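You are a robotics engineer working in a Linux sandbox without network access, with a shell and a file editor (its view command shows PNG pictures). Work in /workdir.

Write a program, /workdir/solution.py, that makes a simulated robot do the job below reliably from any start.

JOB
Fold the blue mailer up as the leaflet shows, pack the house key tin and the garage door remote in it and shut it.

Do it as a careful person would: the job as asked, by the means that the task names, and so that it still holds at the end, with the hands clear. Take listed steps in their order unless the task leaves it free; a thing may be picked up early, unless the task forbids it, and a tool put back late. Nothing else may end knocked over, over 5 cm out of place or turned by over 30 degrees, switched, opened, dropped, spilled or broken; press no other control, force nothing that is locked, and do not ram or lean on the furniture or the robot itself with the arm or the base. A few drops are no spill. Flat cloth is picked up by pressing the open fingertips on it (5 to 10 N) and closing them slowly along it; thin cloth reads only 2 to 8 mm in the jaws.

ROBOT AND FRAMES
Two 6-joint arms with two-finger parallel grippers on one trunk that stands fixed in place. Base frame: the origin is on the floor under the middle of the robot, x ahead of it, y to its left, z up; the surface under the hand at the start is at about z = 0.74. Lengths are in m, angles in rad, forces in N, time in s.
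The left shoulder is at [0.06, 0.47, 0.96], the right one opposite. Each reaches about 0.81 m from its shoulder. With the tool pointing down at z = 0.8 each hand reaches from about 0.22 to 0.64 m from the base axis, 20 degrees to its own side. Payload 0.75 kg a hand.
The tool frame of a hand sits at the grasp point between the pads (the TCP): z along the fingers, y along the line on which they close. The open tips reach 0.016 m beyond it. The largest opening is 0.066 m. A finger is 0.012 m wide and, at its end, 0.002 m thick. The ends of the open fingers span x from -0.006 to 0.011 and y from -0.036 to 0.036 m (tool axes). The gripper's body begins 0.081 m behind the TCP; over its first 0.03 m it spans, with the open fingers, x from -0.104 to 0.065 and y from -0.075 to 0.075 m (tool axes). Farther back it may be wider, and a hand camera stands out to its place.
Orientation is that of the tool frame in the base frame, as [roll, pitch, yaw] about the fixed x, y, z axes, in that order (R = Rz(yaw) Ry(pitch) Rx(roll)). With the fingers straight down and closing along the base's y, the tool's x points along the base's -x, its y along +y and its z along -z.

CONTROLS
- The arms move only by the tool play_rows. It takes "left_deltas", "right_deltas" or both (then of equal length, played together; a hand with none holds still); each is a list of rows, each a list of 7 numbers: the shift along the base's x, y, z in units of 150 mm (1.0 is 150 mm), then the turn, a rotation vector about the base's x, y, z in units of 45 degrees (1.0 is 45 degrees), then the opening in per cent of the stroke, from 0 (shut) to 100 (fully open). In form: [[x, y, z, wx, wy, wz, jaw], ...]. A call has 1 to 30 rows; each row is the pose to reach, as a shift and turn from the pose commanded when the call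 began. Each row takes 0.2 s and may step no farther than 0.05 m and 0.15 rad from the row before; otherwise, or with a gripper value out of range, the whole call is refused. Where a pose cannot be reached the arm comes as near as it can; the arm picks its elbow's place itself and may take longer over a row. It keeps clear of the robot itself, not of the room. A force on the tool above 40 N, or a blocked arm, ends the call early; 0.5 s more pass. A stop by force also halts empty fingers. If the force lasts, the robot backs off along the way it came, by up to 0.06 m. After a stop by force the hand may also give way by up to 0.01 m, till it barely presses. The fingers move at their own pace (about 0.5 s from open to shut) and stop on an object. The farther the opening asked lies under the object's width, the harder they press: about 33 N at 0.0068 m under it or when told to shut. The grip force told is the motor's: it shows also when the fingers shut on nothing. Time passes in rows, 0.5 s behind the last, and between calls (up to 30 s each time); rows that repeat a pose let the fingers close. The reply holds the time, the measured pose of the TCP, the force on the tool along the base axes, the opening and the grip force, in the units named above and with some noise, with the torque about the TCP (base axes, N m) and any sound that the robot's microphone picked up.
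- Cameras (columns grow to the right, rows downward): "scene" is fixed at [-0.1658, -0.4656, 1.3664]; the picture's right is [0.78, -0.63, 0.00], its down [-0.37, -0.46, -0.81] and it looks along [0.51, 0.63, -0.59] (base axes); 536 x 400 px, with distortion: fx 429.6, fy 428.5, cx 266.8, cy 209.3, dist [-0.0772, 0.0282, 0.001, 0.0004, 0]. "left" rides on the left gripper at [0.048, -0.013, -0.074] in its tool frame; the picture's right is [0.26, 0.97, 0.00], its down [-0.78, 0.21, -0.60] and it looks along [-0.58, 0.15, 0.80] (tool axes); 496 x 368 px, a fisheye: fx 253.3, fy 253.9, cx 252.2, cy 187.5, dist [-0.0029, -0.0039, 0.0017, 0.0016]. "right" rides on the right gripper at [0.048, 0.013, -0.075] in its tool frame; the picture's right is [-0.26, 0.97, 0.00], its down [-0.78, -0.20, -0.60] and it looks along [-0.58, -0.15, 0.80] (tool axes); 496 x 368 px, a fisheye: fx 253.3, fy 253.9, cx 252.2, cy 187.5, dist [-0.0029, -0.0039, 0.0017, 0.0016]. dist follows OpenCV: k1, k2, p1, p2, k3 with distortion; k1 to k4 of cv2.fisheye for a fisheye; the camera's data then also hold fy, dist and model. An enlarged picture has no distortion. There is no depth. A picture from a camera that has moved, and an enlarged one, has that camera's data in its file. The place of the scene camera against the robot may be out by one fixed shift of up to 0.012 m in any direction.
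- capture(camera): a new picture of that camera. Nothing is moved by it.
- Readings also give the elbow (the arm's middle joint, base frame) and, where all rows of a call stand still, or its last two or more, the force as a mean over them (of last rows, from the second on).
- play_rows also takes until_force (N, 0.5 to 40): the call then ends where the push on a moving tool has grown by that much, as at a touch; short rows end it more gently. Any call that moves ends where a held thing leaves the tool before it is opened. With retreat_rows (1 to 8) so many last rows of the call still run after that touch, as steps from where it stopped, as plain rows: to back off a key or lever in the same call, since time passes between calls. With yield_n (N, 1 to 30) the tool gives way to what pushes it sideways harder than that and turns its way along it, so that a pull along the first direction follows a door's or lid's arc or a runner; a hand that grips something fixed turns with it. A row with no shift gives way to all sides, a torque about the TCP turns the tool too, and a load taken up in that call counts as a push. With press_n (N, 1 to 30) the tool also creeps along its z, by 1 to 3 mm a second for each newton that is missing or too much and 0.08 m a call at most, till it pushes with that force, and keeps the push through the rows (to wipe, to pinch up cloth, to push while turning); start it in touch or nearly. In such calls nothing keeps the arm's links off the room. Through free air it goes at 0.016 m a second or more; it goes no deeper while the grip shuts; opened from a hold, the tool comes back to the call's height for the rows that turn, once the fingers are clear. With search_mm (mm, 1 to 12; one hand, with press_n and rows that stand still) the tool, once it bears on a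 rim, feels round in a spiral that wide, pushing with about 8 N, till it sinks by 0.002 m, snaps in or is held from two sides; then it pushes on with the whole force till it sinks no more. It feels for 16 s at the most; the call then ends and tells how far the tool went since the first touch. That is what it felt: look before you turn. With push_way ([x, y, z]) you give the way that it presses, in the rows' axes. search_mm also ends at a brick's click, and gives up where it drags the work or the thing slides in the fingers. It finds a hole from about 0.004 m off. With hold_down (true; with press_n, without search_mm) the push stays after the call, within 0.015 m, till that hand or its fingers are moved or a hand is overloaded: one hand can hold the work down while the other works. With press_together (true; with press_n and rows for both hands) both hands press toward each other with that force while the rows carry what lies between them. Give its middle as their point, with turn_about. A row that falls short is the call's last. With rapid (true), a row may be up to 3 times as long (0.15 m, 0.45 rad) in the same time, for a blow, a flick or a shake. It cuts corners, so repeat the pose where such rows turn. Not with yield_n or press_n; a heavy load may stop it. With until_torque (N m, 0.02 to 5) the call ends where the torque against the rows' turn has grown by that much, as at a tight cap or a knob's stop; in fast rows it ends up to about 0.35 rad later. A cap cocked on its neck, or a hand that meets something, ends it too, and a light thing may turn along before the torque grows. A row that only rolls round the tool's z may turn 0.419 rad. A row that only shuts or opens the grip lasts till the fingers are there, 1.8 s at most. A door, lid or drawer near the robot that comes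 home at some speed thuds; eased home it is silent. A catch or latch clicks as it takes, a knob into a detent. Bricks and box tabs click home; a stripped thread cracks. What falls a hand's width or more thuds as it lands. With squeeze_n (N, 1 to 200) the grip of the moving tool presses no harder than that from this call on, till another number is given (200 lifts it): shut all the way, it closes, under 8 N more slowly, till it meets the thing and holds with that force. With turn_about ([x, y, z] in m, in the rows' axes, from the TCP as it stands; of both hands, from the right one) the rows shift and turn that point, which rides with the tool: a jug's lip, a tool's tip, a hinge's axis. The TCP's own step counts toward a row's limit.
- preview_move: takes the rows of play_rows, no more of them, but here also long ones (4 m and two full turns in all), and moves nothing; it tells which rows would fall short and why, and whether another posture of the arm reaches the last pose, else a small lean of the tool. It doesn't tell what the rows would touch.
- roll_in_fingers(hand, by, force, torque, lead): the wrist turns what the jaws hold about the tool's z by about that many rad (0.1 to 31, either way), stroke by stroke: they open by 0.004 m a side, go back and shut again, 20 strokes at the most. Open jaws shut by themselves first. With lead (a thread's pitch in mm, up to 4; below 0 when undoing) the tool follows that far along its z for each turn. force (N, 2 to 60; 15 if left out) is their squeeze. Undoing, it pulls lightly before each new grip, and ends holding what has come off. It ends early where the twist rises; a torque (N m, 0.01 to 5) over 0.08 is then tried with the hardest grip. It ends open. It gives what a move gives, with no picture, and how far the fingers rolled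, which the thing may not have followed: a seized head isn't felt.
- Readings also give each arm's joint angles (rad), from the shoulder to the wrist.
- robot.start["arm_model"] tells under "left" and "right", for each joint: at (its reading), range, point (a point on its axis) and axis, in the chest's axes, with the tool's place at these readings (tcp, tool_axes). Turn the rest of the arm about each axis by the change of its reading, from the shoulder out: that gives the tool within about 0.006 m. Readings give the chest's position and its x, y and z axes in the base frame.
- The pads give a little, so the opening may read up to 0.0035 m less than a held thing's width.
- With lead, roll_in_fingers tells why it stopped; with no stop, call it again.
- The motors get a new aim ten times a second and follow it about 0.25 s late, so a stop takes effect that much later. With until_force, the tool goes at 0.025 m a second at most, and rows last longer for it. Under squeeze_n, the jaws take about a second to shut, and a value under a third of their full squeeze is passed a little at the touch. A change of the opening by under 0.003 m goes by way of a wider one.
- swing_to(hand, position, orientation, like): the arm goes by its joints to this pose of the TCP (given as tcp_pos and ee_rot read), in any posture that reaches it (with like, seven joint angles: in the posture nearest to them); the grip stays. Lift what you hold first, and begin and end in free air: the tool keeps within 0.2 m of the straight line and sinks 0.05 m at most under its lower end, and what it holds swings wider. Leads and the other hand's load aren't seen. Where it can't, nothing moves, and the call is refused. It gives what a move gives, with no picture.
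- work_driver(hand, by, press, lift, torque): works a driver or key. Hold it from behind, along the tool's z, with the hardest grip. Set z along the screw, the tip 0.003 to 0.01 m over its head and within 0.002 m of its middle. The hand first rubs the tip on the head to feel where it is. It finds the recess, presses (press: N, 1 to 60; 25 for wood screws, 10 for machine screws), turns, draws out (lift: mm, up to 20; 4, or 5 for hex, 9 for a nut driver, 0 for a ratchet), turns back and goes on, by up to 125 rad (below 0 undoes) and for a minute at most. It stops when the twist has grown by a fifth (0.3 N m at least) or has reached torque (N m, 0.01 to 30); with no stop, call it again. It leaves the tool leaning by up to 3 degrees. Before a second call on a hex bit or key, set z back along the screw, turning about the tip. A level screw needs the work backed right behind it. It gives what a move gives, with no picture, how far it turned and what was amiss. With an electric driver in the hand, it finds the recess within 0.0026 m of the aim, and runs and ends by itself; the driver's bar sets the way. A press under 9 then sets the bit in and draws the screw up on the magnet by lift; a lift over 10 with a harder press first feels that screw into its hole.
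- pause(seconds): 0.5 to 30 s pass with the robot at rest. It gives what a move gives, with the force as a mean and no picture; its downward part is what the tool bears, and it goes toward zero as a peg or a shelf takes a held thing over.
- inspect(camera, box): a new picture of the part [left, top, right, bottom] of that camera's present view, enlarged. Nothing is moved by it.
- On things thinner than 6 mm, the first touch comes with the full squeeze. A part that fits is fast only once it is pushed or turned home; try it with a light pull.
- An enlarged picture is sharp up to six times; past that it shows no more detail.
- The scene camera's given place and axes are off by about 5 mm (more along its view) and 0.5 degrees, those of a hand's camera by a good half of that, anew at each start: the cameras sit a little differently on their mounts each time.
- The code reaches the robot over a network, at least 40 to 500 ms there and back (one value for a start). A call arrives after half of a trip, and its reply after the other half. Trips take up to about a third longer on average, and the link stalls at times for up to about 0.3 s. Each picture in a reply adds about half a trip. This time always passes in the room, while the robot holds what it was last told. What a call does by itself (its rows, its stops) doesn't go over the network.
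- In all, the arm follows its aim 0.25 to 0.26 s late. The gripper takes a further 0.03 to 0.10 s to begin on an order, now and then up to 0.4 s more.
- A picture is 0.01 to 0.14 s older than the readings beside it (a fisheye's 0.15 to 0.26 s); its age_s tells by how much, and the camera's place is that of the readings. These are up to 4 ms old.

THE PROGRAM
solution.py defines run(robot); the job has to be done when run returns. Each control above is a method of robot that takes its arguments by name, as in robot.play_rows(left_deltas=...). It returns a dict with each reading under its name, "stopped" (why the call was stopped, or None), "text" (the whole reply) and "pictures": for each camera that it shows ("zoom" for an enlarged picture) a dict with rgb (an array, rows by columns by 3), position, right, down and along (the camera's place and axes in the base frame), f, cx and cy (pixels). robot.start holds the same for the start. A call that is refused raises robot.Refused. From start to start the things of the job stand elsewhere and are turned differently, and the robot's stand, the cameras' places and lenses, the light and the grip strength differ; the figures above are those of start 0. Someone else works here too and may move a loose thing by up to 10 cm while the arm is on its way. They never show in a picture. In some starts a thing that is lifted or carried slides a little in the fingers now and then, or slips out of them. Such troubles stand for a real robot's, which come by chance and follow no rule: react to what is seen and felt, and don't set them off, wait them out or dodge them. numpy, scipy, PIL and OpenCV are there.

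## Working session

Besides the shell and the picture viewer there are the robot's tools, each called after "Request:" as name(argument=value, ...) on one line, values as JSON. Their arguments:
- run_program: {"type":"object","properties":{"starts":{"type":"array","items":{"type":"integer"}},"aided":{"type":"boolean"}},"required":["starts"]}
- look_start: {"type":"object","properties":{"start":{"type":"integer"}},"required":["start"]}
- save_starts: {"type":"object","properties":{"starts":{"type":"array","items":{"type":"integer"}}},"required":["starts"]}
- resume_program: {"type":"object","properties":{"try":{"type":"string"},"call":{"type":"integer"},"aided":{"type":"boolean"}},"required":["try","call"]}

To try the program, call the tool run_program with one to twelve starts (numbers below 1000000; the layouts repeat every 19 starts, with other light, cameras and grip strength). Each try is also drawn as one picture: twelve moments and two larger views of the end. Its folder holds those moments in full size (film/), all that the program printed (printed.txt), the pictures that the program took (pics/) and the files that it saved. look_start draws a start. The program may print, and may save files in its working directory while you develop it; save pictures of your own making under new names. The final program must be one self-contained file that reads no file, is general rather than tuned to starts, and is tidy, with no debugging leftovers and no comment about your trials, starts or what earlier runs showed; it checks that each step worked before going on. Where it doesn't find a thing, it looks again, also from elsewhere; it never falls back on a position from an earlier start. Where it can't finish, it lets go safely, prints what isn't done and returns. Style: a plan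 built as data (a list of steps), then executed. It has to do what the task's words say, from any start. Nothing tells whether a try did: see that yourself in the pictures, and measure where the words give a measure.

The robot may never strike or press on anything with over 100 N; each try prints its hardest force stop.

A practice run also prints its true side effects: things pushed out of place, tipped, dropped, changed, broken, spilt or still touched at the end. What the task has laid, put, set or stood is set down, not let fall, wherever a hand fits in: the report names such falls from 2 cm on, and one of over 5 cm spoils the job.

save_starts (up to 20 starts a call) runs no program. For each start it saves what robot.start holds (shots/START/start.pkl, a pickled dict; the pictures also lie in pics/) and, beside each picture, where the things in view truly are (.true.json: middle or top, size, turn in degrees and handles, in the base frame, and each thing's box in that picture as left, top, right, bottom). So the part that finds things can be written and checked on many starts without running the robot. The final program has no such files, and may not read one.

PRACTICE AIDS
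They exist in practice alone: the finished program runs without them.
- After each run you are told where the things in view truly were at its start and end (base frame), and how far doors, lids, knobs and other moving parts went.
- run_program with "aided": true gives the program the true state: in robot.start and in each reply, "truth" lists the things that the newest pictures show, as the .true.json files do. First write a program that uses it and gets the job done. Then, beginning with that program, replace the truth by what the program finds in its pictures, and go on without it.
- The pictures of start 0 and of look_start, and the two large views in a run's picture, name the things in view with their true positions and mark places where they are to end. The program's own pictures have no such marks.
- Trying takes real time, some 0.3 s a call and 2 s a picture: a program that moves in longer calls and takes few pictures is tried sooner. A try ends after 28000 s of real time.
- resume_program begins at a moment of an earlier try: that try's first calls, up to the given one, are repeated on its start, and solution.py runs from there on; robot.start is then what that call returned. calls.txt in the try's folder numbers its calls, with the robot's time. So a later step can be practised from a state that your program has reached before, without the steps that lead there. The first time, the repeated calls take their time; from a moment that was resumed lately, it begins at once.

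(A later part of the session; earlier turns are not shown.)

Request:
run_program(starts=[1,11,14,4,7,16,2,9], aided=true)

```text
start 1: the program ran to its end; ended at 401 s after 235 calls; force stops 0; side effects: none; picture: runs/067_start1/film.png
truly, at the start (base frame, m): blue mailer middle [0.414, 0.057, 0.742], turned -152.0 degrees; house key tin middle [0.474, 0.298, 0.748], turned 161.0 degrees; blue mailer inside top [0.416, 0.053, 0.743], turned -152.0 degrees; garage door remote middle [0.366, -0.28, 0.748], turned -37.0 degrees; blue mailer right back ear middle [0.36, -0.055, 0.742], turned to -0.0 degrees (shut 90.0, open 0.0); blue mailer right lid wing middle [0.402, -0.118, 0.742], turned to -0.0 degrees (shut 90.0, open 0.0); blue mailer left front ear middle [0.468, 0.169, 0.742], turned to -0.0 degrees (shut 90.0, open 0.0); blue mailer right wall top middle [0.286, -0.011, 0.742], turned to -0.0 degrees (shut 90.0, open 0.0); blue mailer right inner wall middle [0.258, -0.026, 0.742], turned to -0.0 degrees (shut 90.0, open 0.0); blue mailer front wall middle [0.379, 0.123, 0.742], turned to -0.0 degrees (shut 90.0, open 0.0); blue mailer right outer wall middle [0.315, 0.004, 0.742], turned to -0.1 degrees (shut 90.0, open 0.0); blue mailer lid middle [0.484, -0.075, 0.742], turned to -0.0 degrees (shut 90.0, open 0.0); blue mailer back wall middle [0.449, -0.01, 0.742], turned to -0.1 degrees (shut 90.0, open 0.0); blue mailer left outer wall middle [0.513, 0.109, 0.742], turned to -0.0 degrees (shut 90.0, open 0.0); blue mailer tuck flap middle [0.517, -0.137, 0.742], turned to 0.0 degrees (shut 90.0, open 0.0); blue mailer left wall top middle [0.542, 0.125, 0.742], turned to -0.0 degrees (shut 90.0, open 0.0)
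truly, at the end (base frame, m): blue mailer middle [0.378, -0.003, 0.741], turned -103.0 degrees; house key tin middle [0.474, 0.298, 0.748], turned 161.0 degrees; blue mailer inside top [0.382, -0.003, 0.743], turned -103.0 degrees; garage door remote middle [0.366, -0.28, 0.748], turned -37.0 degrees; blue mailer left lid wing middle [0.486, 0.068, 0.82], turned to -0.3 degrees (shut 90.0, open 0.0); blue mailer left back ear middle [0.423, 0.064, 0.77], turned to 103.4 degrees (shut 90.0, open 0.0); blue mailer left wall top middle [0.411, 0.139, 0.742], turned to 0.8 degrees (shut 90.0, open 0.0); blue mailer left outer wall middle [0.404, 0.107, 0.742], turned to 0.1 degrees (shut 90.0, open 0.0); blue mailer left inner wall middle [0.418, 0.169, 0.743], turned to 0.9 degrees (shut 90.0, open 0.0); blue mailer left front ear middle [0.347, 0.107, 0.768], turned to -15.4 degrees (shut 90.0, open 0.0); blue mailer lid middle [0.466, -0.023, 0.821], turned to -58.5 degrees (shut 90.0, open 0.0); blue mailer back wall middle [0.425, -0.013, 0.771], turned to 86.6 degrees (shut 90.0, open 0.0); blue mailer right front ear middle [0.298, -0.084, 0.768], turned to -30.2 degrees (shut 90.0, open 0.0); blue mailer front wall middle [0.33, 0.009, 0.77], turned to 83.8 degrees (shut 90.0, open 0.0); blue mailer right lid wing middle [0.444, -0.113, 0.821], turned to 1.2 degrees (shut 90.0, open 0.0); blue mailer tuck flap middle [0.526, -0.037, 0.854], turned to -0.0 degrees (shut 90.0, open 0.0)
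truly, parts that move: blue mailer right back ear turns from 90 (shut) to 0 (open) degrees: -0 at the start, -56.1 to 4.9 on the way, -30.1 at the end; blue mailer right lid wing turns from 90 (shut) to 0 (open) degrees: -0 at the start, -0 to 10.8 on the way, 1.2 at the end; blue mailer left front ear turns from 90 (shut) to 0 (open) degrees: -0 at the start, -38.5 to 0.1 on the way, -15.4 at the end; blue mailer right wall top turns from 90 (shut) to 0 (open) degrees: -0 at the start, -0 to 5.8 on the way, 1 at the end; blue mailer right inner wall turns from 90 (shut) to 0 (open) degrees: -0 at the start, -0 to 5.1 on the way, 1.1 at the end; blue mailer front wall turns from 90 (shut) to 0 (open) degrees: -0 at the start, -1.1 to 149.7 on the way, 83.8 at the end; blue mailer right outer wall turns from 90 (shut) to 0 (open) degrees: -0.1 at the start, -1.5 to 12.4 on the way, 0.4 at the end; blue mailer lid turns from 90 (shut) to 0 (open) degrees: -0 at the start, -108.1 to 1.1 on the way, -58.5 at the end
Could not fold the left back ear in: the left back ear is not clamped on its wall
Could not fold the left back ear in: the left back ear is not clamped on its wall
Could not fold the left back ear in: the left back ear is not clamped on its wall
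Not done: fold the left back ear in; fold the left front ear in; fold the right back ear in; fold the right front ear in; fold the right side; fold the left side; pack the tin; pack the remote; fold the wings in; tuck the flap in and shut the lid
t 400.6

start 11: the program ran to its end; ended at 590 s after 344 calls; force stops 0; side effects: none; picture: runs/067_start11/film.png
truly, at the start (base frame, m): blue mailer middle [0.37, 0.053, 0.741], turned -97.0 degrees; house key tin middle [0.443, 0.358, 0.748], turned 157.0 degrees; blue mailer inside top [0.373, 0.052, 0.743], turned -97.0 degrees; garage door remote middle [0.381, -0.262, 0.748], turned -5.0 degrees; blue mailer right wall top middle [0.353, -0.091, 0.741], turned to -0.0 degrees (shut 90.0, open 0.0); blue mailer right outer wall middle [0.356, -0.059, 0.741], turned to -0.0 degrees (shut 90.0, open 0.0); blue mailer right inner wall middle [0.349, -0.122, 0.741], turned to -0.0 degrees (shut 90.0, open 0.0); blue mailer right front ear middle [0.284, -0.038, 0.741], turned to -0.0 degrees (shut 90.0, open 0.0); blue mailer right back ear middle [0.431, -0.055, 0.741], turned to 0.0 degrees (shut 90.0, open 0.0); blue mailer front wall middle [0.295, 0.062, 0.741], turned to 0.0 degrees (shut 90.0, open 0.0); blue mailer back wall middle [0.445, 0.044, 0.741], turned to -0.0 degrees (shut 90.0, open 0.0); blue mailer right lid wing middle [0.507, -0.057, 0.741], turned to 0.0 degrees (shut 90.0, open 0.0); blue mailer lid middle [0.518, 0.035, 0.741], turned to -0.0 degrees (shut 90.0, open 0.0); blue mailer left front ear middle [0.308, 0.161, 0.741], turned to -0.0 degrees (shut 90.0, open 0.0); blue mailer left outer wall middle [0.383, 0.164, 0.741], turned to -0.0 degrees (shut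 90.0, open 0.0); blue mailer left wall top middle [0.387, 0.197, 0.741], turned to -0.0 degrees (shut 90.0, open 0.0)
truly, at the end (base frame, m): blue mailer middle [0.38, 0.028, 0.741], turned -82.0 degrees; house key tin middle [0.443, 0.358, 0.748], turned 157.0 degrees; blue mailer inside top [0.384, 0.028, 0.743], turned -82.0 degrees; garage door remote middle [0.382, -0.309, 0.748], turned 9.0 degrees; blue mailer right lid wing middle [0.482, -0.052, 0.819], turned to -1.3 degrees (shut 90.0, open 0.0); blue mailer right back ear middle [0.419, -0.043, 0.77], turned to 103.6 degrees (shut 90.0, open 0.0); blue mailer right wall top middle [0.401, -0.116, 0.742], turned to 0.8 degrees (shut 90.0, open 0.0); blue mailer right outer wall middle [0.396, -0.084, 0.742], turned to 0.1 degrees (shut 90.0, open 0.0); blue mailer right inner wall middle [0.405, -0.147, 0.743], turned to 0.9 degrees (shut 90.0, open 0.0); blue mailer right front ear middle [0.336, -0.076, 0.769], turned to -32.5 degrees (shut 90.0, open 0.0); blue mailer lid middle [0.469, 0.04, 0.82], turned to -60.4 degrees (shut 90.0, open 0.0); blue mailer back wall middle [0.428, 0.034, 0.771], turned to 86.9 degrees (shut 90.0, open 0.0); blue mailer left front ear middle [0.341, 0.107, 0.769], turned to 77.2 degrees (shut 90.0, open 0.0); blue mailer tuck flap middle [0.531, 0.049, 0.851], turned to -0.0 degrees (shut 90.0, open 0.0); blue mailer front wall middle [0.333, 0.021, 0.77], turned to 88.4 degrees (shut 90.0, open 0.0); blue mailer left lid wing middle [0.456, 0.132, 0.82], turned to 1.0 degrees (shut 90.0, open 0.0)
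truly, parts that move: blue mailer right wall top turns from 90 (shut) to 0 (open) degrees: -0 at the start, -0 to 5.9 on the way, 0.8 at the end; blue mailer right outer wall turns from 90 (shut) to 0 (open) degrees: -0 at the start, -0 to 11.6 on the way, 0.1 at the end; blue mailer right inner wall turns from 90 (shut) to 0 (open) degrees: -0 at the start, -0 to 5.2 on the way, 0.9 at the end; blue mailer right front ear turns from 90 (shut) to 0 (open) degrees: -0 at the start, -68.7 to 0.1 on the way, -32.5 at the end; blue mailer right back ear turns from 90 (shut) to 0 (open) degrees: 0 at the start, -56.1 to 172 on the way, 103.6 at the end; blue mailer front wall turns from 90 (shut) to 0 (open) degrees: 0 at the start, -1.9 to 158.3 on the way, 88.4 at the end; blue mailer back wall turns from 90 (shut) to 0 (open) degrees: -0 at the start, -0.6 to 156.4 on the way, 86.9 at the end; blue mailer right lid wing turns from 90 (shut) to 0 (open) degrees: 0 at the start, -1.4 to 11.1 on the way, -1.3 at the end
Could not fold the left back ear in: the left back ear is not clamped on its wall
Could not fold the right back ear in: the right back ear is not clamped on its wall
Could not fold the right back ear in: the right back ear is not clamped on its wall
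Could not fold the right back ear in: the right back ear is not clamped on its wall
Not done: fold the right back ear in; fold the right front ear in; fold the right side; fold the left side; pack the tin; pack the remote; fold the wings in; tuck the flap in and shut the lid
t 589.7

start 14: the program ran to its end; ended at 510 s after 250 calls; force stops 0; side effects: none; picture: runs/067_start14/film.png
truly, at the start (base frame, m): blue mailer middle [0.412, 0.165, 0.742], turned -74.0 degrees; house key tin middle [0.389, 0.427, 0.748], turned 95.0 degrees; blue mailer inside top [0.416, 0.167, 0.743], turned -74.0 degrees; garage door remote middle [0.373, -0.275, 0.748], turned -129.0 degrees; blue mailer left back ear middle [0.456, 0.282, 0.742], turned to 0.0 degrees (shut 90.0, open 0.0); blue mailer left wall top middle [0.372, 0.305, 0.742], turned to -0.0 degrees (shut 90.0, open 0.0); blue mailer left inner wall middle [0.364, 0.335, 0.742], turned to -0.0 degrees (shut 90.0, open 0.0); blue mailer left outer wall middle [0.381, 0.274, 0.742], turned to -0.0 degrees (shut 90.0, open 0.0); blue mailer left lid wing middle [0.53, 0.295, 0.742], turned to -0.0 degrees (shut 90.0, open 0.0); blue mailer back wall middle [0.485, 0.186, 0.742], turned to -0.0 degrees (shut 90.0, open 0.0); blue mailer left front ear middle [0.313, 0.242, 0.742], turned to -0.0 degrees (shut 90.0, open 0.0); blue mailer lid middle [0.556, 0.206, 0.742], turned to -0.0 degrees (shut 90.0, open 0.0); blue mailer right front ear middle [0.368, 0.049, 0.742], turned to -0.0 degrees (shut 90.0, open 0.0); blue mailer tuck flap middle [0.623, 0.225, 0.742], turned to 0.0 degrees (shut 90.0, open 0.0); blue mailer front wall middle [0.339, 0.145, 0.742], turned to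 -0.0 degrees (shut 90.0, open 0.0); blue mailer right wall top middle [0.451, 0.026, 0.742], turned to -0.0 degrees (shut 90.0, open 0.0)
truly, at the end (base frame, m): blue mailer middle [0.373, 0.005, 0.741], turned -103.0 degrees; house key tin middle [0.423, 0.424, 0.748], turned 171.0 degrees; blue mailer inside top [0.377, 0.004, 0.743], turned -103.0 degrees; garage door remote middle [0.373, -0.275, 0.748], turned -129.0 degrees; blue mailer left lid wing middle [0.482, 0.076, 0.819], turned to -1.0 degrees (shut 90.0, open 0.0); blue mailer left back ear middle [0.418, 0.072, 0.77], turned to 103.6 degrees (shut 90.0, open 0.0); blue mailer left wall top middle [0.404, 0.146, 0.742], turned to 0.2 degrees (shut 90.0, open 0.0); blue mailer left outer wall middle [0.397, 0.115, 0.742], turned to 0.0 degrees (shut 90.0, open 0.0); blue mailer left inner wall middle [0.411, 0.177, 0.742], turned to -0.0 degrees (shut 90.0, open 0.0); blue mailer left front ear middle [0.337, 0.113, 0.768], turned to -26.8 degrees (shut 90.0, open 0.0); blue mailer lid middle [0.462, -0.015, 0.82], turned to -58.1 degrees (shut 90.0, open 0.0); blue mailer back wall middle [0.421, -0.006, 0.771], turned to 85.3 degrees (shut 90.0, open 0.0); blue mailer right front ear middle [0.299, -0.081, 0.768], turned to -11.8 degrees (shut 90.0, open 0.0); blue mailer front wall middle [0.324, 0.016, 0.77], turned to 83.2 degrees (shut 90.0, open 0.0); blue mailer tuck flap middle [0.523, -0.028, 0.852], turned to -0.3 degrees (shut 90.0, open 0.0); blue mailer right lid wing middle [0.441, -0.105, 0.82], turned to 1.2 degrees (shut 90.0, open 0.0)
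truly, parts that move: blue mailer left back ear turns from 90 (shut) to 0 (open) degrees: 0 at the start, -45.2 to 172 on the way, 103.6 at the end; blue mailer left wall top turns from 90 (shut) to 0 (open) degrees: -0 at the start, -0 to 0.3 on the way, 0.2 at the end; blue mailer left inner wall turns from 90 (shut) to 0 (open) degrees: -0 at the start, -0 to -0 on the way, -0 at the end; blue mailer left outer wall turns from 90 (shut) to 0 (open) degrees: -0 at the start, -2 to 0.4 on the way, 0 at the end; blue mailer left lid wing turns from 90 (shut) to 0 (open) degrees: -0 at the start, -2.1 to 6.6 on the way, -1 at the end; blue mailer back wall turns from 90 (shut) to 0 (open) degrees: -0 at the start, -0.2 to 153.1 on the way, 85.3 at the end; blue mailer left front ear turns from 90 (shut) to 0 (open) degrees: -0 at the start, -83.4 to 0.1 on the way, -26.8 at the end; blue mailer lid turns from 90 (shut) to 0 (open) degrees: -0 at the start, -106.7 to 0.8 on the way, -58.1 at the end
Could not fold the left back ear in: the left back ear is not clamped on its wall
Could not fold the left back ear in: the left back ear is not clamped on its wall
Could not fold the left back ear in: the left back ear is not clamped on its wall
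Not done: fold the left back ear in; fold the left front ear in; fold the right back ear in; fold the right front ear in; fold the right side; fold the left side; pack the tin; pack the remote; fold the wings in; tuck the flap in and shut the lid
t 510.2

start 4: the program ran to its end; ended at 1095 s after 632 calls; force stops 0; side effects: none; picture: runs/067_start4/film.png
truly, at the start (base frame, m): blue mailer middle [0.388, -0.001, 0.742], turned -45.0 degrees; house key tin middle [0.447, 0.299, 0.748], turned 156.0 degrees; blue mailer inside top [0.391, 0.002, 0.743], turned -45.0 degrees; garage door remote middle [0.399, -0.26, 0.748], turned -177.0 degrees; blue mailer right front ear middle [0.406, -0.124, 0.742], turned to -0.0 degrees (shut 90.0, open 0.0); blue mailer right outer wall middle [0.467, -0.081, 0.742], turned to -0.0 degrees (shut 90.0, open 0.0); blue mailer right wall top middle [0.49, -0.104, 0.742], turned to -0.0 degrees (shut 90.0, open 0.0); blue mailer front wall middle [0.335, -0.054, 0.742], turned to -0.0 degrees (shut 90.0, open 0.0); blue mailer right inner wall middle [0.512, -0.126, 0.742], turned to -0.0 degrees (shut 90.0, open 0.0); blue mailer left lid wing middle [0.429, 0.17, 0.742], turned to -0.0 degrees (shut 90.0, open 0.0); blue mailer left back ear middle [0.371, 0.122, 0.742], turned to 0.0 degrees (shut 90.0, open 0.0); blue mailer right back ear middle [0.511, -0.02, 0.742], turned to -0.0 degrees (shut 90.0, open 0.0); blue mailer left wall top middle [0.287, 0.102, 0.742], turned to -0.0 degrees (shut 90.0, open 0.0); blue mailer left inner wall middle [0.264, 0.125, 0.742], turned to -0.0 degrees (shut 90.0, open 0.0); blue mailer left outer wall middle [0.309, 0.079, 0.742], turned to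 -0.0 degrees (shut 90.0, open 0.0); blue mailer left front ear middle [0.265, 0.018, 0.742], turned to -0.0 degrees (shut 90.0, open 0.0)
truly, at the end (base frame, m): blue mailer middle [0.57, -0.002, 0.741], turned -87.0 degrees; house key tin middle [0.568, -0.048, 0.751], turned 3.0 degrees; blue mailer inside top [0.574, -0.002, 0.743], turned -87.0 degrees; garage door remote middle [0.565, 0.026, 0.751], turned 2.0 degrees; blue mailer left lid wing middle [0.582, 0.066, 0.839], turned to 102.4 degrees (shut 90.0, open 0.0); blue mailer left wall top middle [0.566, 0.078, 0.799], turned to 92.4 degrees (shut 90.0, open 0.0); blue mailer tuck flap middle [0.57, -0.002, 0.891], turned to 68.4 degrees (shut 90.0, open 0.0); blue mailer left outer wall middle [0.565, 0.082, 0.771], turned to 89.5 degrees (shut 90.0, open 0.0); blue mailer left inner wall middle [0.566, 0.075, 0.771], turned to 86.9 degrees (shut 90.0, open 0.0); blue mailer left back ear middle [0.591, 0.08, 0.768], turned to 89.4 degrees (shut 90.0, open 0.0); blue mailer lid middle [0.605, 0.0, 0.843], turned to 11.4 degrees (shut 90.0, open 0.0); blue mailer front wall middle [0.52, -0.004, 0.77], turned to 84.4 degrees (shut 90.0, open 0.0); blue mailer back wall middle [0.615, 0.001, 0.771], turned to 91.3 degrees (shut 90.0, open 0.0); blue mailer right lid wing middle [0.588, -0.068, 0.839], turned to 102.8 degrees (shut 90.0, open 0.0); blue mailer right wall top middle [0.574, -0.082, 0.799], turned to 93.6 degrees (shut 90.0, open 0.0); blue mailer right front ear middle [0.544, -0.083, 0.771], turned to 89.3 degrees (shut 90.0, open 0.0)
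truly, parts that move: blue mailer right front ear turns from 90 (shut) to 0 (open) degrees: -0 at the start, -37 to 147.7 on the way, 89.3 at the end; blue mailer right outer wall turns from 90 (shut) to 0 (open) degrees: -0 at the start, -0 to 90.5 on the way, 89.5 at the end; blue mailer right wall top turns from 90 (shut) to 0 (open) degrees: -0 at the start, -0 to 95.3 on the way, 93.6 at the end; blue mailer front wall turns from 90 (shut) to 0 (open) degrees: -0 at the start, -0 to 149.3 on the way, 84.4 at the end; blue mailer right inner wall turns from 90 (shut) to 0 (open) degrees: -0 at the start, -0 to 110.8 on the way, 85.7 at the end; blue mailer left lid wing turns from 90 (shut) to 0 (open) degrees: -0 at the start, -6.6 to 172 on the way, 102.4 at the end; blue mailer left back ear turns from 90 (shut) to 0 (open) degrees: 0 at the start, -58.1 to 172 on the way, 89.4 at the end; blue mailer right back ear turns from 90 (shut) to 0 (open) degrees: -0 at the start, -58.1 to 172 on the way, 89.4 at the end
Could not fold the left back ear in: the left back ear is not clamped on its wall
Could not tuck the flap in and shut the lid: the flap has not gone in
Could not tuck the flap in and shut the lid: the flap has not gone in
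Could not tuck the flap in and shut the lid: the right hand cannot reach [512.  -1. 177.] (joints [45. 66.  6.  4. 95. 39.])
Not done: tuck the flap in and shut the lid
t 1095.2

start 7: the program ran to its end; ended at 514 s after 292 calls; force stops 0; side effects: none; picture: runs/067_start7/film.png
truly, at the start (base frame, m): blue mailer middle [0.357, 0.106, 0.742], turned -113.0 degrees; house key tin middle [0.491, 0.293, 0.75], turned -102.0 degrees; blue mailer inside top [0.361, 0.104, 0.743], turned -113.0 degrees; garage door remote middle [0.457, -0.238, 0.748], turned 4.0 degrees; blue mailer right inner wall middle [0.288, -0.056, 0.742], turned to -0.0 degrees (shut 90.0, open 0.0); blue mailer right wall top middle [0.3, -0.028, 0.742], turned to -0.0 degrees (shut 90.0, open 0.0); blue mailer right back ear middle [0.386, -0.015, 0.741], turned to 0.0 degrees (shut 90.0, open 0.0); blue mailer right outer wall middle [0.313, 0.002, 0.742], turned to -0.0 degrees (shut 90.0, open 0.0); blue mailer right lid wing middle [0.458, -0.039, 0.741], turned to 0.0 degrees (shut 90.0, open 0.0); blue mailer left inner wall middle [0.427, 0.268, 0.742], turned to -0.0 degrees (shut 90.0, open 0.0); blue mailer right front ear middle [0.25, 0.043, 0.742], turned to -0.0 degrees (shut 90.0, open 0.0); blue mailer left wall top middle [0.415, 0.239, 0.742], turned to -0.0 degrees (shut 90.0, open 0.0); blue mailer left outer wall middle [0.402, 0.209, 0.742], turned to 0.0 degrees (shut 90.0, open 0.0); blue mailer back wall middle [0.427, 0.076, 0.741], turned to 0.0 degrees (shut 90.0, open 0.0); blue mailer left front ear middle [0.329, 0.227, 0.742], turned to -0.0 degrees (shut 90.0, open 0.0); blue mailer left back ear middle [0.465, 0.168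, 0.741], turned to 0.0 degrees (shut 90.0, open 0.0)
truly, at the end (base frame, m): blue mailer middle [0.375, 0.0, 0.741], turned -104.0 degrees; house key tin middle [0.416, 0.418, 0.748], turned -10.0 degrees; blue mailer inside top [0.379, -0.001, 0.743], turned -104.0 degrees; garage door remote middle [0.372, -0.305, 0.748], turned 9.0 degrees; blue mailer left lid wing middle [0.484, 0.069, 0.821], turned to -1.2 degrees (shut 90.0, open 0.0); blue mailer left back ear middle [0.421, 0.066, 0.77], turned to 103.5 degrees (shut 90.0, open 0.0); blue mailer left wall top middle [0.41, 0.141, 0.742], turned to 0.5 degrees (shut 90.0, open 0.0); blue mailer left outer wall middle [0.402, 0.109, 0.742], turned to 0.0 degrees (shut 90.0, open 0.0); blue mailer left inner wall middle [0.417, 0.171, 0.742], turned to -0.0 degrees (shut 90.0, open 0.0); blue mailer left front ear middle [0.341, 0.108, 0.768], turned to -32.3 degrees (shut 90.0, open 0.0); blue mailer lid middle [0.462, -0.022, 0.821], turned to -56.9 degrees (shut 90.0, open 0.0); blue mailer back wall middle [0.422, -0.012, 0.771], turned to 86.3 degrees (shut 90.0, open 0.0); blue mailer right front ear middle [0.295, -0.081, 0.768], turned to -28.4 degrees (shut 90.0, open 0.0); blue mailer right lid wing middle [0.439, -0.112, 0.822], turned to 1.2 degrees (shut 90.0, open 0.0); blue mailer tuck flap middle [0.521, -0.036, 0.856], turned to -0.0 degrees (shut 90.0, open 0.0); blue mailer front wall middle [0.328, 0.012, 0.77], turned to 86.5 degrees (shut 90.0, open 0.0)
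truly, parts that move: blue mailer right inner wall turns from 90 (shut) to 0 (open) degrees: -0 at the start, -0 to 5.2 on the way, 1.1 at the end; blue mailer right wall top turns from 90 (shut) to 0 (open) degrees: -0 at the start, -0 to 5.9 on the way, 1 at the end; blue mailer right back ear turns from 90 (shut) to 0 (open) degrees: 0 at the start, -54 to 4.2 on the way, -28.8 at the end; blue mailer right outer wall turns from 90 (shut) to 0 (open) degrees: -0 at the start, -0.1 to 11.2 on the way, 0.5 at the end; blue mailer right lid wing turns from 90 (shut) to 0 (open) degrees: 0 at the start, 0 to 9.5 on the way, 1.2 at the end; blue mailer left inner wall turns from 90 (shut) to 0 (open) degrees: -0 at the start, -0 to -0 on the way, -0 at the end; blue mailer right front ear turns from 90 (shut) to 0 (open) degrees: -0 at the start, -61 to 0.1 on the way, -28.4 at the end; blue mailer left wall top turns from 90 (shut) to 0 (open) degrees: -0 at the start, -0.1 to 0.8 on the way, 0.5 at the end
Could not clear the remote out of the way: the garage door remote is not between the fingers
Could not fold the left back ear in: the left back ear is not clamped on its wall
Could not fold the left back ear in: the left back ear is not clamped on its wall
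Could not fold the left back ear in: the left back ear is not clamped on its wall
Not done: fold the left back ear in; fold the left front ear in; fold the right back ear in; fold the right front ear in; fold the right side; fold the left side; pack the tin; pack the remote; fold the wings in; tuck the flap in and shut the lid
t 514.0

start 16: the program ran to its end; ended at 528 s after 276 calls; force stops 0; side effects: none; picture: runs/067_start16/film.png
truly, at the start (base frame, m): blue mailer middle [0.407, 0.115, 0.742], turned -139.0 degrees; house key tin middle [0.452, 0.313, 0.748], turned -60.0 degrees; blue mailer inside top [0.409, 0.112, 0.743], turned -139.0 degrees; garage door remote middle [0.322, -0.259, 0.748], turned -159.0 degrees; blue mailer front wall middle [0.357, 0.172, 0.742], turned to -0.0 degrees (shut 90.0, open 0.0); blue mailer left front ear middle [0.433, 0.237, 0.742], turned to -0.0 degrees (shut 90.0, open 0.0); blue mailer right back ear middle [0.38, -0.006, 0.742], turned to -0.0 degrees (shut 90.0, open 0.0); blue mailer right lid wing middle [0.435, -0.058, 0.742], turned to -0.0 degrees (shut 90.0, open 0.0); blue mailer right inner wall middle [0.274, -0.001, 0.742], turned to -0.0 degrees (shut 90.0, open 0.0); blue mailer right wall top middle [0.298, 0.02, 0.742], turned to -0.0 degrees (shut 90.0, open 0.0); blue mailer right outer wall middle [0.322, 0.041, 0.742], turned to -0.0 degrees (shut 90.0, open 0.0); blue mailer left outer wall middle [0.491, 0.189, 0.742], turned to -0.0 degrees (shut 90.0, open 0.0); blue mailer right front ear middle [0.283, 0.105, 0.742], turned to -0.0 degrees (shut 90.0, open 0.0); blue mailer left wall top middle [0.516, 0.211, 0.742], turned to -0.0 degrees (shut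 90.0, open 0.0); blue mailer back wall middle [0.457, 0.058, 0.742], turned to -0.0 degrees (shut 90.0, open 0.0); blue mailer lid middle [0.505, 0.003, 0.742], turned to -0.0 degrees (shut 90.0, open 0.0)
truly, at the end (base frame, m): blue mailer middle [0.376, 0.002, 0.741], turned -104.0 degrees; house key tin middle [0.415, 0.418, 0.748], turned -10.0 degrees; blue mailer inside top [0.38, 0.001, 0.743], turned -104.0 degrees; garage door remote middle [0.377, -0.306, 0.748], turned -170.0 degrees; blue mailer left lid wing middle [0.485, 0.07, 0.82], turned to -0.9 degrees (shut 90.0, open 0.0); blue mailer left back ear middle [0.422, 0.067, 0.77], turned to 103.6 degrees (shut 90.0, open 0.0); blue mailer left wall top middle [0.411, 0.142, 0.742], turned to 0.5 degrees (shut 90.0, open 0.0); blue mailer left outer wall middle [0.403, 0.111, 0.742], turned to 0.1 degrees (shut 90.0, open 0.0); blue mailer left inner wall middle [0.419, 0.173, 0.742], turned to -0.0 degrees (shut 90.0, open 0.0); blue mailer left front ear middle [0.343, 0.11, 0.768], turned to -31.8 degrees (shut 90.0, open 0.0); blue mailer lid middle [0.463, -0.02, 0.821], turned to -58.1 degrees (shut 90.0, open 0.0); blue mailer back wall middle [0.423, -0.01, 0.771], turned to 86.4 degrees (shut 90.0, open 0.0); blue mailer right front ear middle [0.296, -0.078, 0.768], turned to -30.6 degrees (shut 90.0, open 0.0); blue mailer right lid wing middle [0.439, -0.11, 0.821], turned to 1.2 degrees (shut 90.0, open 0.0); blue mailer front wall middle [0.329, 0.013, 0.77], turned to 87.4 degrees (shut 90.0, open 0.0); blue mailer tuck flap middle [0.523, -0.036, 0.854], turned to -0.0 degrees (shut 90.0, open 0.0)
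truly, parts that move: blue mailer front wall turns from 90 (shut) to 0 (open) degrees: -0 at the start, -1.4 to 156.9 on the way, 87.4 at the end; blue mailer left front ear turns from 90 (shut) to 0 (open) degrees: -0 at the start, -89.2 to 0.2 on the way, -31.8 at the end; blue mailer right back ear turns from 90 (shut) to 0 (open) degrees: -0 at the start, -53.1 to 3.7 on the way, -28.3 at the end; blue mailer right lid wing turns from 90 (shut) to 0 (open) degrees: -0 at the start, -0 to 9 on the way, 1.2 at the end; blue mailer right inner wall turns from 90 (shut) to 0 (open) degrees: -0 at the start, -0.2 to 5.1 on the way, 1.1 at the end; blue mailer right wall top turns from 90 (shut) to 0 (open) degrees: -0 at the start, -0.5 to 5.8 on the way, 1 at the end; blue mailer right outer wall turns from 90 (shut) to 0 (open) degrees: -0 at the start, -0.1 to 10.9 on the way, 0.5 at the end; blue mailer left outer wall turns from 90 (shut) to 0 (open) degrees: -0 at the start, -1.9 to 0.7 on the way, 0.1 at the end
Could not fold the left back ear in: the left back ear is not clamped on its wall
Could not fold the left back ear in: the left back ear is not clamped on its wall
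Could not fold the left back ear in: the left back ear is not clamped on its wall
Not done: fold the left back ear in; fold the left front ear in; fold the right back ear in; fold the right front ear in; fold the right side; fold the left side; pack the tin; pack the remote; fold the wings in; tuck the flap in and shut the lid
t 528.1

start 2: the program ran to its end; ended at 760 s after 412 calls; force stops 0; side effects: none; picture: runs/067_start2/film.png
truly, at the start (base frame, m): blue mailer middle [0.394, 0.107, 0.741], turned -54.0 degrees; house key tin middle [0.391, 0.442, 0.748], turned -40.0 degrees; blue mailer inside top [0.397, 0.109, 0.743], turned -54.0 degrees; garage door remote middle [0.477, -0.295, 0.748], turned 120.0 degrees; blue mailer right front ear middle [0.392, -0.017, 0.741], turned to -0.0 degrees (shut 90.0, open 0.0); blue mailer left lid wing middle [0.46, 0.27, 0.741], turned to 0.0 degrees (shut 90.0, open 0.0); blue mailer front wall middle [0.333, 0.063, 0.741], turned to 0.0 degrees (shut 90.0, open 0.0); blue mailer right outer wall middle [0.46, 0.016, 0.741], turned to -0.0 degrees (shut 90.0, open 0.0); blue mailer right wall top middle [0.479, -0.01, 0.741], turned to -0.0 degrees (shut 90.0, open 0.0); blue mailer left back ear middle [0.395, 0.231, 0.741], turned to 0.0 degrees (shut 90.0, open 0.0); blue mailer right inner wall middle [0.497, -0.036, 0.741], turned to -0.0 degrees (shut 90.0, open 0.0); blue mailer left inner wall middle [0.29, 0.25, 0.741], turned to -0.0 degrees (shut 90.0, open 0.0); blue mailer left wall top middle [0.308, 0.224, 0.741], turned to -0.0 degrees (shut 90.0, open 0.0); blue mailer left outer wall middle [0.327, 0.198, 0.741], turned to -0.0 degrees (shut 90.0, open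 0.0); blue mailer lid middle [0.515, 0.195, 0.741], turned to -0.0 degrees (shut 90.0, open 0.0); blue mailer tuck flap middle [0.571, 0.236, 0.741], turned to -0.0 degrees (shut 90.0, open 0.0)
truly, at the end (base frame, m): blue mailer middle [0.38, 0.025, 0.741], turned -85.0 degrees; house key tin middle [0.391, 0.442, 0.748], turned -40.0 degrees; blue mailer inside top [0.384, 0.026, 0.743], turned -85.0 degrees; garage door remote middle [0.477, -0.295, 0.748], turned 120.0 degrees; blue mailer right wall top middle [0.391, -0.094, 0.79], turned to 38.8 degrees (shut 90.0, open 0.0); blue mailer right inner wall middle [0.389, -0.066, 0.8], turned to 77.7 degrees (shut 90.0, open 0.0); blue mailer left front ear middle [0.342, 0.106, 0.771], turned to 77.0 degrees (shut 90.0, open 0.0); blue mailer right front ear middle [0.358, -0.06, 0.771], turned to 80.9 degrees (shut 90.0, open 0.0); blue mailer right outer wall middle [0.39, -0.076, 0.764], turned to 51.5 degrees (shut 90.0, open 0.0); blue mailer left back ear middle [0.406, 0.104, 0.772], turned to 103.0 degrees (shut 90.0, open 0.0); blue mailer left lid wing middle [0.471, 0.127, 0.814], turned to 0.9 degrees (shut 90.0, open 0.0); blue mailer front wall middle [0.331, 0.021, 0.77], turned to 83.7 degrees (shut 90.0, open 0.0); blue mailer right back ear middle [0.42, -0.046, 0.772], turned to 103.5 degrees (shut 90.0, open 0.0); blue mailer left outer wall middle [0.369, 0.137, 0.742], turned to 0.3 degrees (shut 90.0, open 0.0); blue mailer left wall top middle [0.366, 0.17, 0.742], turned to 1.0 degrees (shut 90.0, open 0.0); blue mailer right lid wing middle [0.489, -0.058, 0.814], turned to 0.9 degrees (shut 90.0, open 0.0)
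truly, parts that move: blue mailer right front ear turns from 90 (shut) to 0 (open) degrees: -0 at the start, -88.2 to 146.7 on the way, 80.9 at the end; blue mailer left lid wing turns from 90 (shut) to 0 (open) degrees: 0 at the start, -4.3 to 2.9 on the way, 0.9 at the end; blue mailer front wall turns from 90 (shut) to 0 (open) degrees: 0 at the start, -1.4 to 149.8 on the way, 83.7 at the end; blue mailer right outer wall turns from 90 (shut) to 0 (open) degrees: -0 at the start, -2.2 to 90.5 on the way, 51.5 at the end; blue mailer right wall top turns from 90 (shut) to 0 (open) degrees: -0 at the start, -0.1 to 83.6 on the way, 38.8 at the end; blue mailer left back ear turns from 90 (shut) to 0 (open) degrees: 0 at the start, -35.1 to 172 on the way, 103 at the end; blue mailer right inner wall turns from 90 (shut) to 0 (open) degrees: -0 at the start, -0 to 131.4 on the way, 77.7 at the end; blue mailer left inner wall turns from 90 (shut) to 0 (open) degrees: -0 at the start, -0 to 4.7 on the way, 1 at the end
Could not fold the right back ear in: the right back ear is not clamped on its wall
Could not fold the right side: the right tab has not clicked home
Could not fold the right side: the right tab has not clicked home
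Could not fold the right side: the right tab has not clicked home
Not done: fold the right side; fold the left side; pack the tin; pack the remote; fold the wings in; tuck the flap in and shut the lid
t 759.9

start 9: the program ran to its end; ended at 421 s after 249 calls; force stops 0; side effects: none; picture: runs/067_start9/film.png
truly, at the start (base frame, m): blue mailer middle [0.345, 0.101, 0.741], turned -62.0 degrees; house key tin middle [0.365, 0.396, 0.748], turned -152.0 degrees; blue mailer inside top [0.348, 0.103, 0.743], turned -62.0 degrees; garage door remote middle [0.459, -0.233, 0.748], turned -95.0 degrees; blue mailer right front ear middle [0.327, -0.022, 0.741], turned to -0.0 degrees (shut 90.0, open 0.0); blue mailer right outer wall middle [0.398, 0.002, 0.741], turned to -0.0 degrees (shut 90.0, open 0.0); blue mailer right wall top middle [0.414, -0.027, 0.741], turned to -0.0 degrees (shut 90.0, open 0.0); blue mailer right inner wall middle [0.429, -0.054, 0.741], turned to -0.0 degrees (shut 90.0, open 0.0); blue mailer left lid wing middle [0.432, 0.253, 0.741], turned to 0.0 degrees (shut 90.0, open 0.0); blue mailer left back ear middle [0.363, 0.224, 0.741], turned to 0.0 degrees (shut 90.0, open 0.0); blue mailer front wall middle [0.279, 0.065, 0.741], turned to 0.0 degrees (shut 90.0, open 0.0); blue mailer right back ear middle [0.457, 0.048, 0.741], turned to 0.0 degrees (shut 90.0, open 0.0); blue mailer left wall top middle [0.276, 0.228, 0.741], turned to -0.0 degrees (shut 90.0, open 0.0); blue mailer left inner wall middle [0.261, 0.256, 0.741], turned to -0.0 degrees (shut 90.0, open 0.0); blue mailer left outer wall middle [0.292, 0.2, 0.741], turned to -0.0 degrees (shut 90.0, open 0.0); blue mailer back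 wall middle [0.412, 0.137, 0.741], turned to -0.0 degrees (shut 90.0, open 0.0)
truly, at the end (base frame, m): blue mailer middle [0.376, 0.007, 0.741], turned -103.0 degrees; house key tin middle [0.365, 0.396, 0.748], turned -152.0 degrees; blue mailer inside top [0.38, 0.006, 0.743], turned -103.0 degrees; garage door remote middle [0.383, -0.299, 0.748], turned -168.0 degrees; blue mailer left lid wing middle [0.487, 0.076, 0.819], turned to -1.2 degrees (shut 90.0, open 0.0); blue mailer left back ear middle [0.422, 0.073, 0.771], turned to 103.4 degrees (shut 90.0, open 0.0); blue mailer left wall top middle [0.409, 0.148, 0.742], turned to 0.5 degrees (shut 90.0, open 0.0); blue mailer left outer wall middle [0.402, 0.116, 0.742], turned to 0.0 degrees (shut 90.0, open 0.0); blue mailer left inner wall middle [0.416, 0.179, 0.742], turned to -0.0 degrees (shut 90.0, open 0.0); blue mailer left front ear middle [0.342, 0.115, 0.768], turned to -30.2 degrees (shut 90.0, open 0.0); blue mailer lid middle [0.466, -0.014, 0.819], turned to -57.7 degrees (shut 90.0, open 0.0); blue mailer back wall middle [0.424, -0.004, 0.771], turned to 84.4 degrees (shut 90.0, open 0.0); blue mailer right front ear middle [0.297, -0.074, 0.768], turned to -30.2 degrees (shut 90.0, open 0.0); blue mailer front wall middle [0.329, 0.018, 0.77], turned to 87.4 degrees (shut 90.0, open 0.0); blue mailer tuck flap middle [0.527, -0.029, 0.851], turned to 0.0 degrees (shut 90.0, open 0.0); blue mailer right lid wing middle [0.444, -0.104, 0.82], turned to 1.2 degrees (shut 90.0, open 0.0)
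truly, parts that move: blue mailer right front ear turns from 90 (shut) to 0 (open) degrees: -0 at the start, -65.4 to -0 on the way, -30.2 at the end; blue mailer right outer wall turns from 90 (shut) to 0 (open) degrees: -0 at the start, -0 to 10.7 on the way, 0.5 at the end; blue mailer right wall top turns from 90 (shut) to 0 (open) degrees: -0 at the start, -0.6 to 5.6 on the way, 1 at the end; blue mailer right inner wall turns from 90 (shut) to 0 (open) degrees: -0 at the start, -0 to 5 on the way, 1.1 at the end; blue mailer left lid wing turns from 90 (shut) to 0 (open) degrees: 0 at the start, -1.2 to 5.3 on the way, -1.2 at the end; blue mailer left back ear turns from 90 (shut) to 0 (open) degrees: 0 at the start, -42.3 to 172 on the way, 103.4 at the end; blue mailer front wall turns from 90 (shut) to 0 (open) degrees: 0 at the start, -2.1 to 157.3 on the way, 87.4 at the end; blue mailer right back ear turns from 90 (shut) to 0 (open) degrees: 0 at the start, -42.2 to 3.7 on the way, -20.7 at the end
Could not fold the left back ear in: the left back ear is not clamped on its wall
Could not fold the left back ear in: the left back ear is not clamped on its wall
Could not fold the left back ear in: the left back ear is not clamped on its wall
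Not done: fold the left back ear in; fold the left front ear in; fold the right back ear in; fold the right front ear in; fold the right side; fold the left side; pack the tin; pack the remote; fold the wings in; tuck the flap in and shut the lid
t 420.9
```

```bash
cd /workdir; head -1 runs/067_start4/dev.txt; for s in 1 4 2 11; do echo $s; python3 - <<E
import json
L=[json.loads(l) for l in open('/workdir/runs/067_start$s/log.txt')]
print([(d['n'],[d[h]['gap'] for h in ('left','right')]) for d in L if d['by']=='fold_ear' and any(2.6<d[h]['gap']<12 for h in ('left','right'))])
E
done; sed -n '/== 5/,$p' runs/067_start4/dev.txt | cut -c1-150 | grep -v " hold m0.0"
```

```text
/workdir/runs/067_start4
1
[(149, [2.8, 1.8]), (187, [2.8, 2.0]), (225, [3.1, 1.7])]
4
[(161, [32.4, 2.9]), (201, [4.1, 1.8]), (203, [3.5, 2.2]), (258, [2.0, 4.1]), (260, [2.0, 3.7])]
2
[(160, [3.9, 2.1]), (162, [3.9, 1.8]), (217, [2.1, 3.2]), (255, [2.0, 3.7]), (257, [2.3, 3.6])]
11
[(201, [4.2, 1.9]), (203, [3.8, 1.9]), (258, [1.8, 3.4]), (296, [1.9, 3.1]), (334, [1.6, 3.1])]
== 5 fold_ear #146 t330
#156 TRUE fold_ear front=90 LBE=-32
#160 TRUE fold_ear back=84
#162 TRUE fold_ear LBE=33 RBE=-27
#164 TRUE fold_ear back=90 LBE=4
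!! Trouble('the left back ear is not clamped on its wall') [('fold_ear', 1003), ('require', 715)]
#165 TRUE fail5 
== 5 fold_ear #174 t372
#194 TRUE fold_ear back=86 LBE=15
#200 TRUE fold_ear back=75 LBE=112
#202 TRUE fold_ear back=85 LBE=172 LW=-6
#205 TRUE fold_ear back=78 LBE=103 LW=1
#210 v19 fold_ear m0.01 377 13 -10 back=78 LBE=96(103) LW=3
#211 TRUE end5 
== 6 fold_ear #212 t436
#220 TRUE fold_ear LFE=147
#222 TRUE fold_ear LFE=77
#227 v20 fold_ear m0.01 377 13 -10 front=86 LFE=72(77)
#228 TRUE end6 
== 7 fold_ear #229 t459
#257 TRUE fold_ear back=72 RBE=108
#259 TRUE fold_ear back=89 RBE=172
#262 TRUE fold_ear back=85 RBE=103
#267 v24 fold_ear m0.01 378 25 6 back=84 RBE=97(103) RW=5
#268 TRUE end7 
== 8 fold_ear #269 t525
#277 TRUE fold_ear RFE=148
#279 TRUE fold_ear RFE=78
#284 v25 fold_ear m0.01 379 24 6 front=91 RFE=69(78)
#285 TRUE end8 
== 9 fold_side #286 t549
variant 1
#295 TRUE seat RBE=90 RFE=90 RI=111 RO=90 RT=69
#297 TRUE seat RI=101 RT=79
   sound #304 click
#305 TRUE seat RI=85 RT=94
#311 v26 fold_side m0.01 378 21 5 back=84
#311 v27 fold_side m0.01 379 21 5 back=84 RFE=84(89) RBE=81 RO=104(90) RT=35(94) RI=68(85)
#312 TRUE end9 
== 10 fold_side #313 t596
variant 2
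#342 TRUE seat LBE=90 LFE=90 LI=111 LO=90 LT=69
#344 TRUE seat LI=117 LT=62
   sound #345 click
#346 TRUE seat LI=98 LT=83
#354 TRUE seat LI=86 LT=94
#360 v31 fold_side m0.01 376 12 -10 back=86 RBE=81(89) RT=35(94) RI=68(85)
#360 v32 fold_side m0.01 376 12 -10 back=86 LFE=80(89) LBE=80 LO=65(90) LT=35(94) LI=72(85) RBE=81(89) RT=35(94) RI=68(85)
#361 TRUE end10 
== 11 pack #362 t675
#368 v33 settle m0.01 374 7 -10 RBE=81(89) RT=35(94) RI=68(85)
#370 v34 house [441. 302.] ('err', array([-1.,  0.]), 0, 'tilt', 0)
#372 v35 house [441. 302.] ('err', array([-1.,  1.]), 0, 'tilt', 0)
#379 v36 pack m0.02 374 7 -10 RT=35(94) RI=68(85)
#384 v37 held [-0.  0.  3.] ('true', array([-1., -1.,  3.]), 14)
#393 v38 pack m0.01 374 7 -9 RBE=81(89) RT=35(94) RI=67(85)
#394 v39 house [  4. -32.] ('err', array([-0., -1.]), 0, 'tilt', 0)
#395 TRUE end11 
== 12 pack #396 t734
#400 v40 settle m0.01 374 7 -9 RBE=81(89) RT=35(94) RI=67(85)
#402 v41 garag [ 379. -304.] ('err', array([ 2., -0.]), 0, 'tilt', 0)
#404 v42 garag [ 379. -304.] ('err', array([2., 0.]), 0, 'tilt', 0)
#411 v43 pack m0.01 374 6 -9
#416 v44 held [-4. -0. 10.] ('true', array([ 0., -1.,  6.]), 13)
#425 v45 pack m0.01 375 7 -10 RT=35(94) RI=67(85)
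#426 v46 garag [ 9. 27.] ('err', array([0., 1.]), 0, 'tilt', 0)
#427 TRUE end12 
== 13 fold_wings #428 t788
#432 v47 settle m0.01 375 7 -10 RBE=81(89) RT=35(94) RI=67(85)
#436 v48 raise_lid m0.03 376 7 -10 back=86 lid=-60 RT=35(94)
#445 v49 raise_lid m0.01 379 4 -9 lid=-0 RT=35(94)
#477 v50 fold_wings m0.01 382 4(0) -10 back=87 RT=35(94) RW=98(104) lid=-4
#478 TRUE end13 LW=172 lid=-8 RW=104
== 14 tuck #479 t890
#481 TRUE tuck back=90 lid=41
#483 v51 tuck m0.01 379 2 -9 lid=42 RT=35(94)
#489 TRUE tuck flap=111 lid=46
#491 TRUE tuck flap=116
#493 TRUE tuck flap=111 lid=58
#495 TRUE tuck flap=105
#497 v52 tuck m0.03 391 -5 -7(-4) lid=57 flap=79(104) RT=35(94)
#499 TRUE tuck flap=65 front=84 lid=46
#501 v53 tuck m0.02 393 -8 -4 lid=46 flap=79(65) RT=35(94)
#507 TRUE tuck flap=116
#511 TRUE tuck flap=111 lid=60
#513 TRUE tuck flap=102
#515 v54 tuck m0.01 399 -14 -0 lid=64 flap=72(102) RT=35(94)
#517 TRUE tuck flap=68 lid=46
#519 v55 tuck m0.01 402 -17 5 lid=46 RT=35(94)
#525 TRUE tuck flap=114
#527 TRUE tuck lid=43
#529 TRUE tuck flap=109 lid=62
#531 TRUE tuck flap=102
#533 v56 tuck m0.01 408 -20 10 lid=65 flap=78(102) RT=35(94)
!! Trouble('the flap has not gone in') [('tuck', 1260), ('require', 715)]
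#534 TRUE fail14 
== 14 tuck #541 t974
#543 TRUE tuck flap=68 LW=115 lid=36
#545 v57 tuck m0.01 411 -33 14 lid=37 flap=78(68) LW=172(115) RT=35(94)
#547 TRUE tuck lid=33
#551 TRUE tuck flap=104 lid=28
#553 TRUE tuck LW=125
#555 TRUE tuck flap=88 LW=131 lid=50
#557 TRUE tuck flap=55 lid=54
#559 v58 tuck m0.00 427 -27 28 lid=56 flap=53 LW=172(131) RT=35(94)
#561 TRUE tuck lid=38
#563 v59 tuck m0.01 429 -31 29 lid=39 LW=172(131) RT=35(94)
#569 TRUE tuck flap=103 LW=127 lid=44
#571 TRUE tuck flap=101 LW=133
#573 TRUE tuck flap=87 LW=138 lid=58
#575 TRUE tuck flap=55
#577 v60 tuck m0.00 449 -22 33 lid=59 flap=51 LW=172(137) RT=35(94)
#579 TRUE tuck lid=40
#581 v61 tuck m0.01 453 -22 32 lid=42 LW=172(136) RT=35(94)
#585 TRUE tuck LW=135
#587 TRUE tuck flap=102 LW=131 lid=46
#591 TRUE tuck flap=87 LW=138 lid=59
#593 TRUE tuck flap=55
#595 v62 tuck m0.02 472 -12 36 lid=65(58) flap=82(55) LW=172(137) RT=35(94)
!! Trouble('the flap has not gone in') [('tuck', 1260), ('require', 715)]
#596 TRUE fail14 
== 14 tuck #603 t1054
#605 TRUE tuck flap=64 LW=103 lid=52
#607 v63 tuck m0.01 513 -4 21 lid=52 flap=82(64) LW=172(103) RT=35(94)
#613 TRUE tuck flap=85 lid=56
#617 TRUE tuck lid=62
#619 TRUE tuck flap=69 lid=19
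#621 v64 tuck m0.02 535 0 17 lid=77(19) flap=27(69) LW=172(103) RT=34(94)
#623 TRUE tuck lid=16
#625 v65 tuck m0.01 565 2 3 lid=33(16) flap=27(68) LW=172(103) RT=34(94)
!! Trouble('the right hand cannot reach [512.  -1. 177.] (joints [45. 66.  6.  4. 95. 39.])') [('tuck', 1246), ('swing', 381), ('swing', 302)]
#626 TRUE fail14 
```

```bash
cd /workdir; sed -n '/== 7/,$p' runs/067_start2/dev.txt | cut -c1-150 | grep -v " hold m0.0" | head -50
```

```text
== 7 fold_ear #188 t408
#216 TRUE fold_ear back=70 RBE=107
#218 TRUE fold_ear back=90 RBE=172
!! Trouble('the right back ear is not clamped on its wall') [('fold_ear', 1003), ('require', 715)]
#219 TRUE fail7 
== 7 fold_ear #228 t466
#248 TRUE fold_ear back=82 RBE=103
#254 TRUE fold_ear RBE=106
#256 TRUE fold_ear back=86 RBE=172
#259 TRUE fold_ear back=78 RBE=104
#264 v22 fold_ear m0.01 381 24 7 back=77 RBE=99 RW=7
#265 TRUE end7 
== 8 fold_ear #266 t531
#274 TRUE fold_ear RFE=147
#276 TRUE fold_ear RFE=77
#281 v23 fold_ear m0.01 381 24 7 front=90 RFE=70(77)
#282 TRUE end8 
== 9 fold_side #283 t555
variant 2
#292 TRUE seat RBE=90 RFE=90 RI=112 RO=90 RT=68
#294 TRUE seat RI=119 RT=60
#296 TRUE seat RI=107 RT=73
#298 TRUE seat RI=103 RT=63
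#300 TRUE seat RFE=85 RI=68 RO=51 RT=43
#302 TRUE seat RI=73 RT=46
#304 TRUE seat RBE=120 RI=78 RO=62 RT=39
#306 TRUE seat RBE=104 RI=68 RO=51
#310 v24 fold_side m0.03 384 23 6 back=78 RBE=90(104) RT=87(40) RI=92(68)
#310 v25 fold_side m0.01 384 23 6 back=78 RFE=80(85) RBE=80(104) RO=51 RI=75(68)
!! Trouble('the right tab has not clicked home') [('fold_side', 1057), ('require', 715)]
#311 TRUE fail9 
== 9 fold_side #317 t615
variant 2
#340 TRUE seat RBE=90 RFE=92 RI=124 RO=90 RT=44
#342 TRUE seat RI=131 RT=23
#344 TRUE seat RI=123 RT=52
#346 TRUE seat RBE=87 RFE=89 RI=81 RO=83 RT=41
#348 TRUE seat RFE=85 RI=74 RO=52
#352 TRUE seat RBE=120 RI=79 RO=62
#354 TRUE seat RBE=102 RI=76 RO=51
#358 v29 fold_side m0.04 376 27(24) 4 back=78 RBE=90(102) RT=87(40) RI=92(76)
#358 v30 fold_side m0.01 377 28(24) 5 back=77 RFE=80 RBE=80(102) RO=50 RI=79
!! Trouble('the right tab has not clicked home') [('fold_side', 1057), ('require', 715)]
#359 TRUE fail9 
== 9 fold_side #365 t689
variant 2
#388 TRUE seat RBE=90 RFE=92 RI=125 RO=90
#390 TRUE seat RI=131 RT=22
#392 TRUE seat RI=123 RT=50
#394 TRUE seat RBE=87 RFE=89 RI=81 RO=83 RT=45
```

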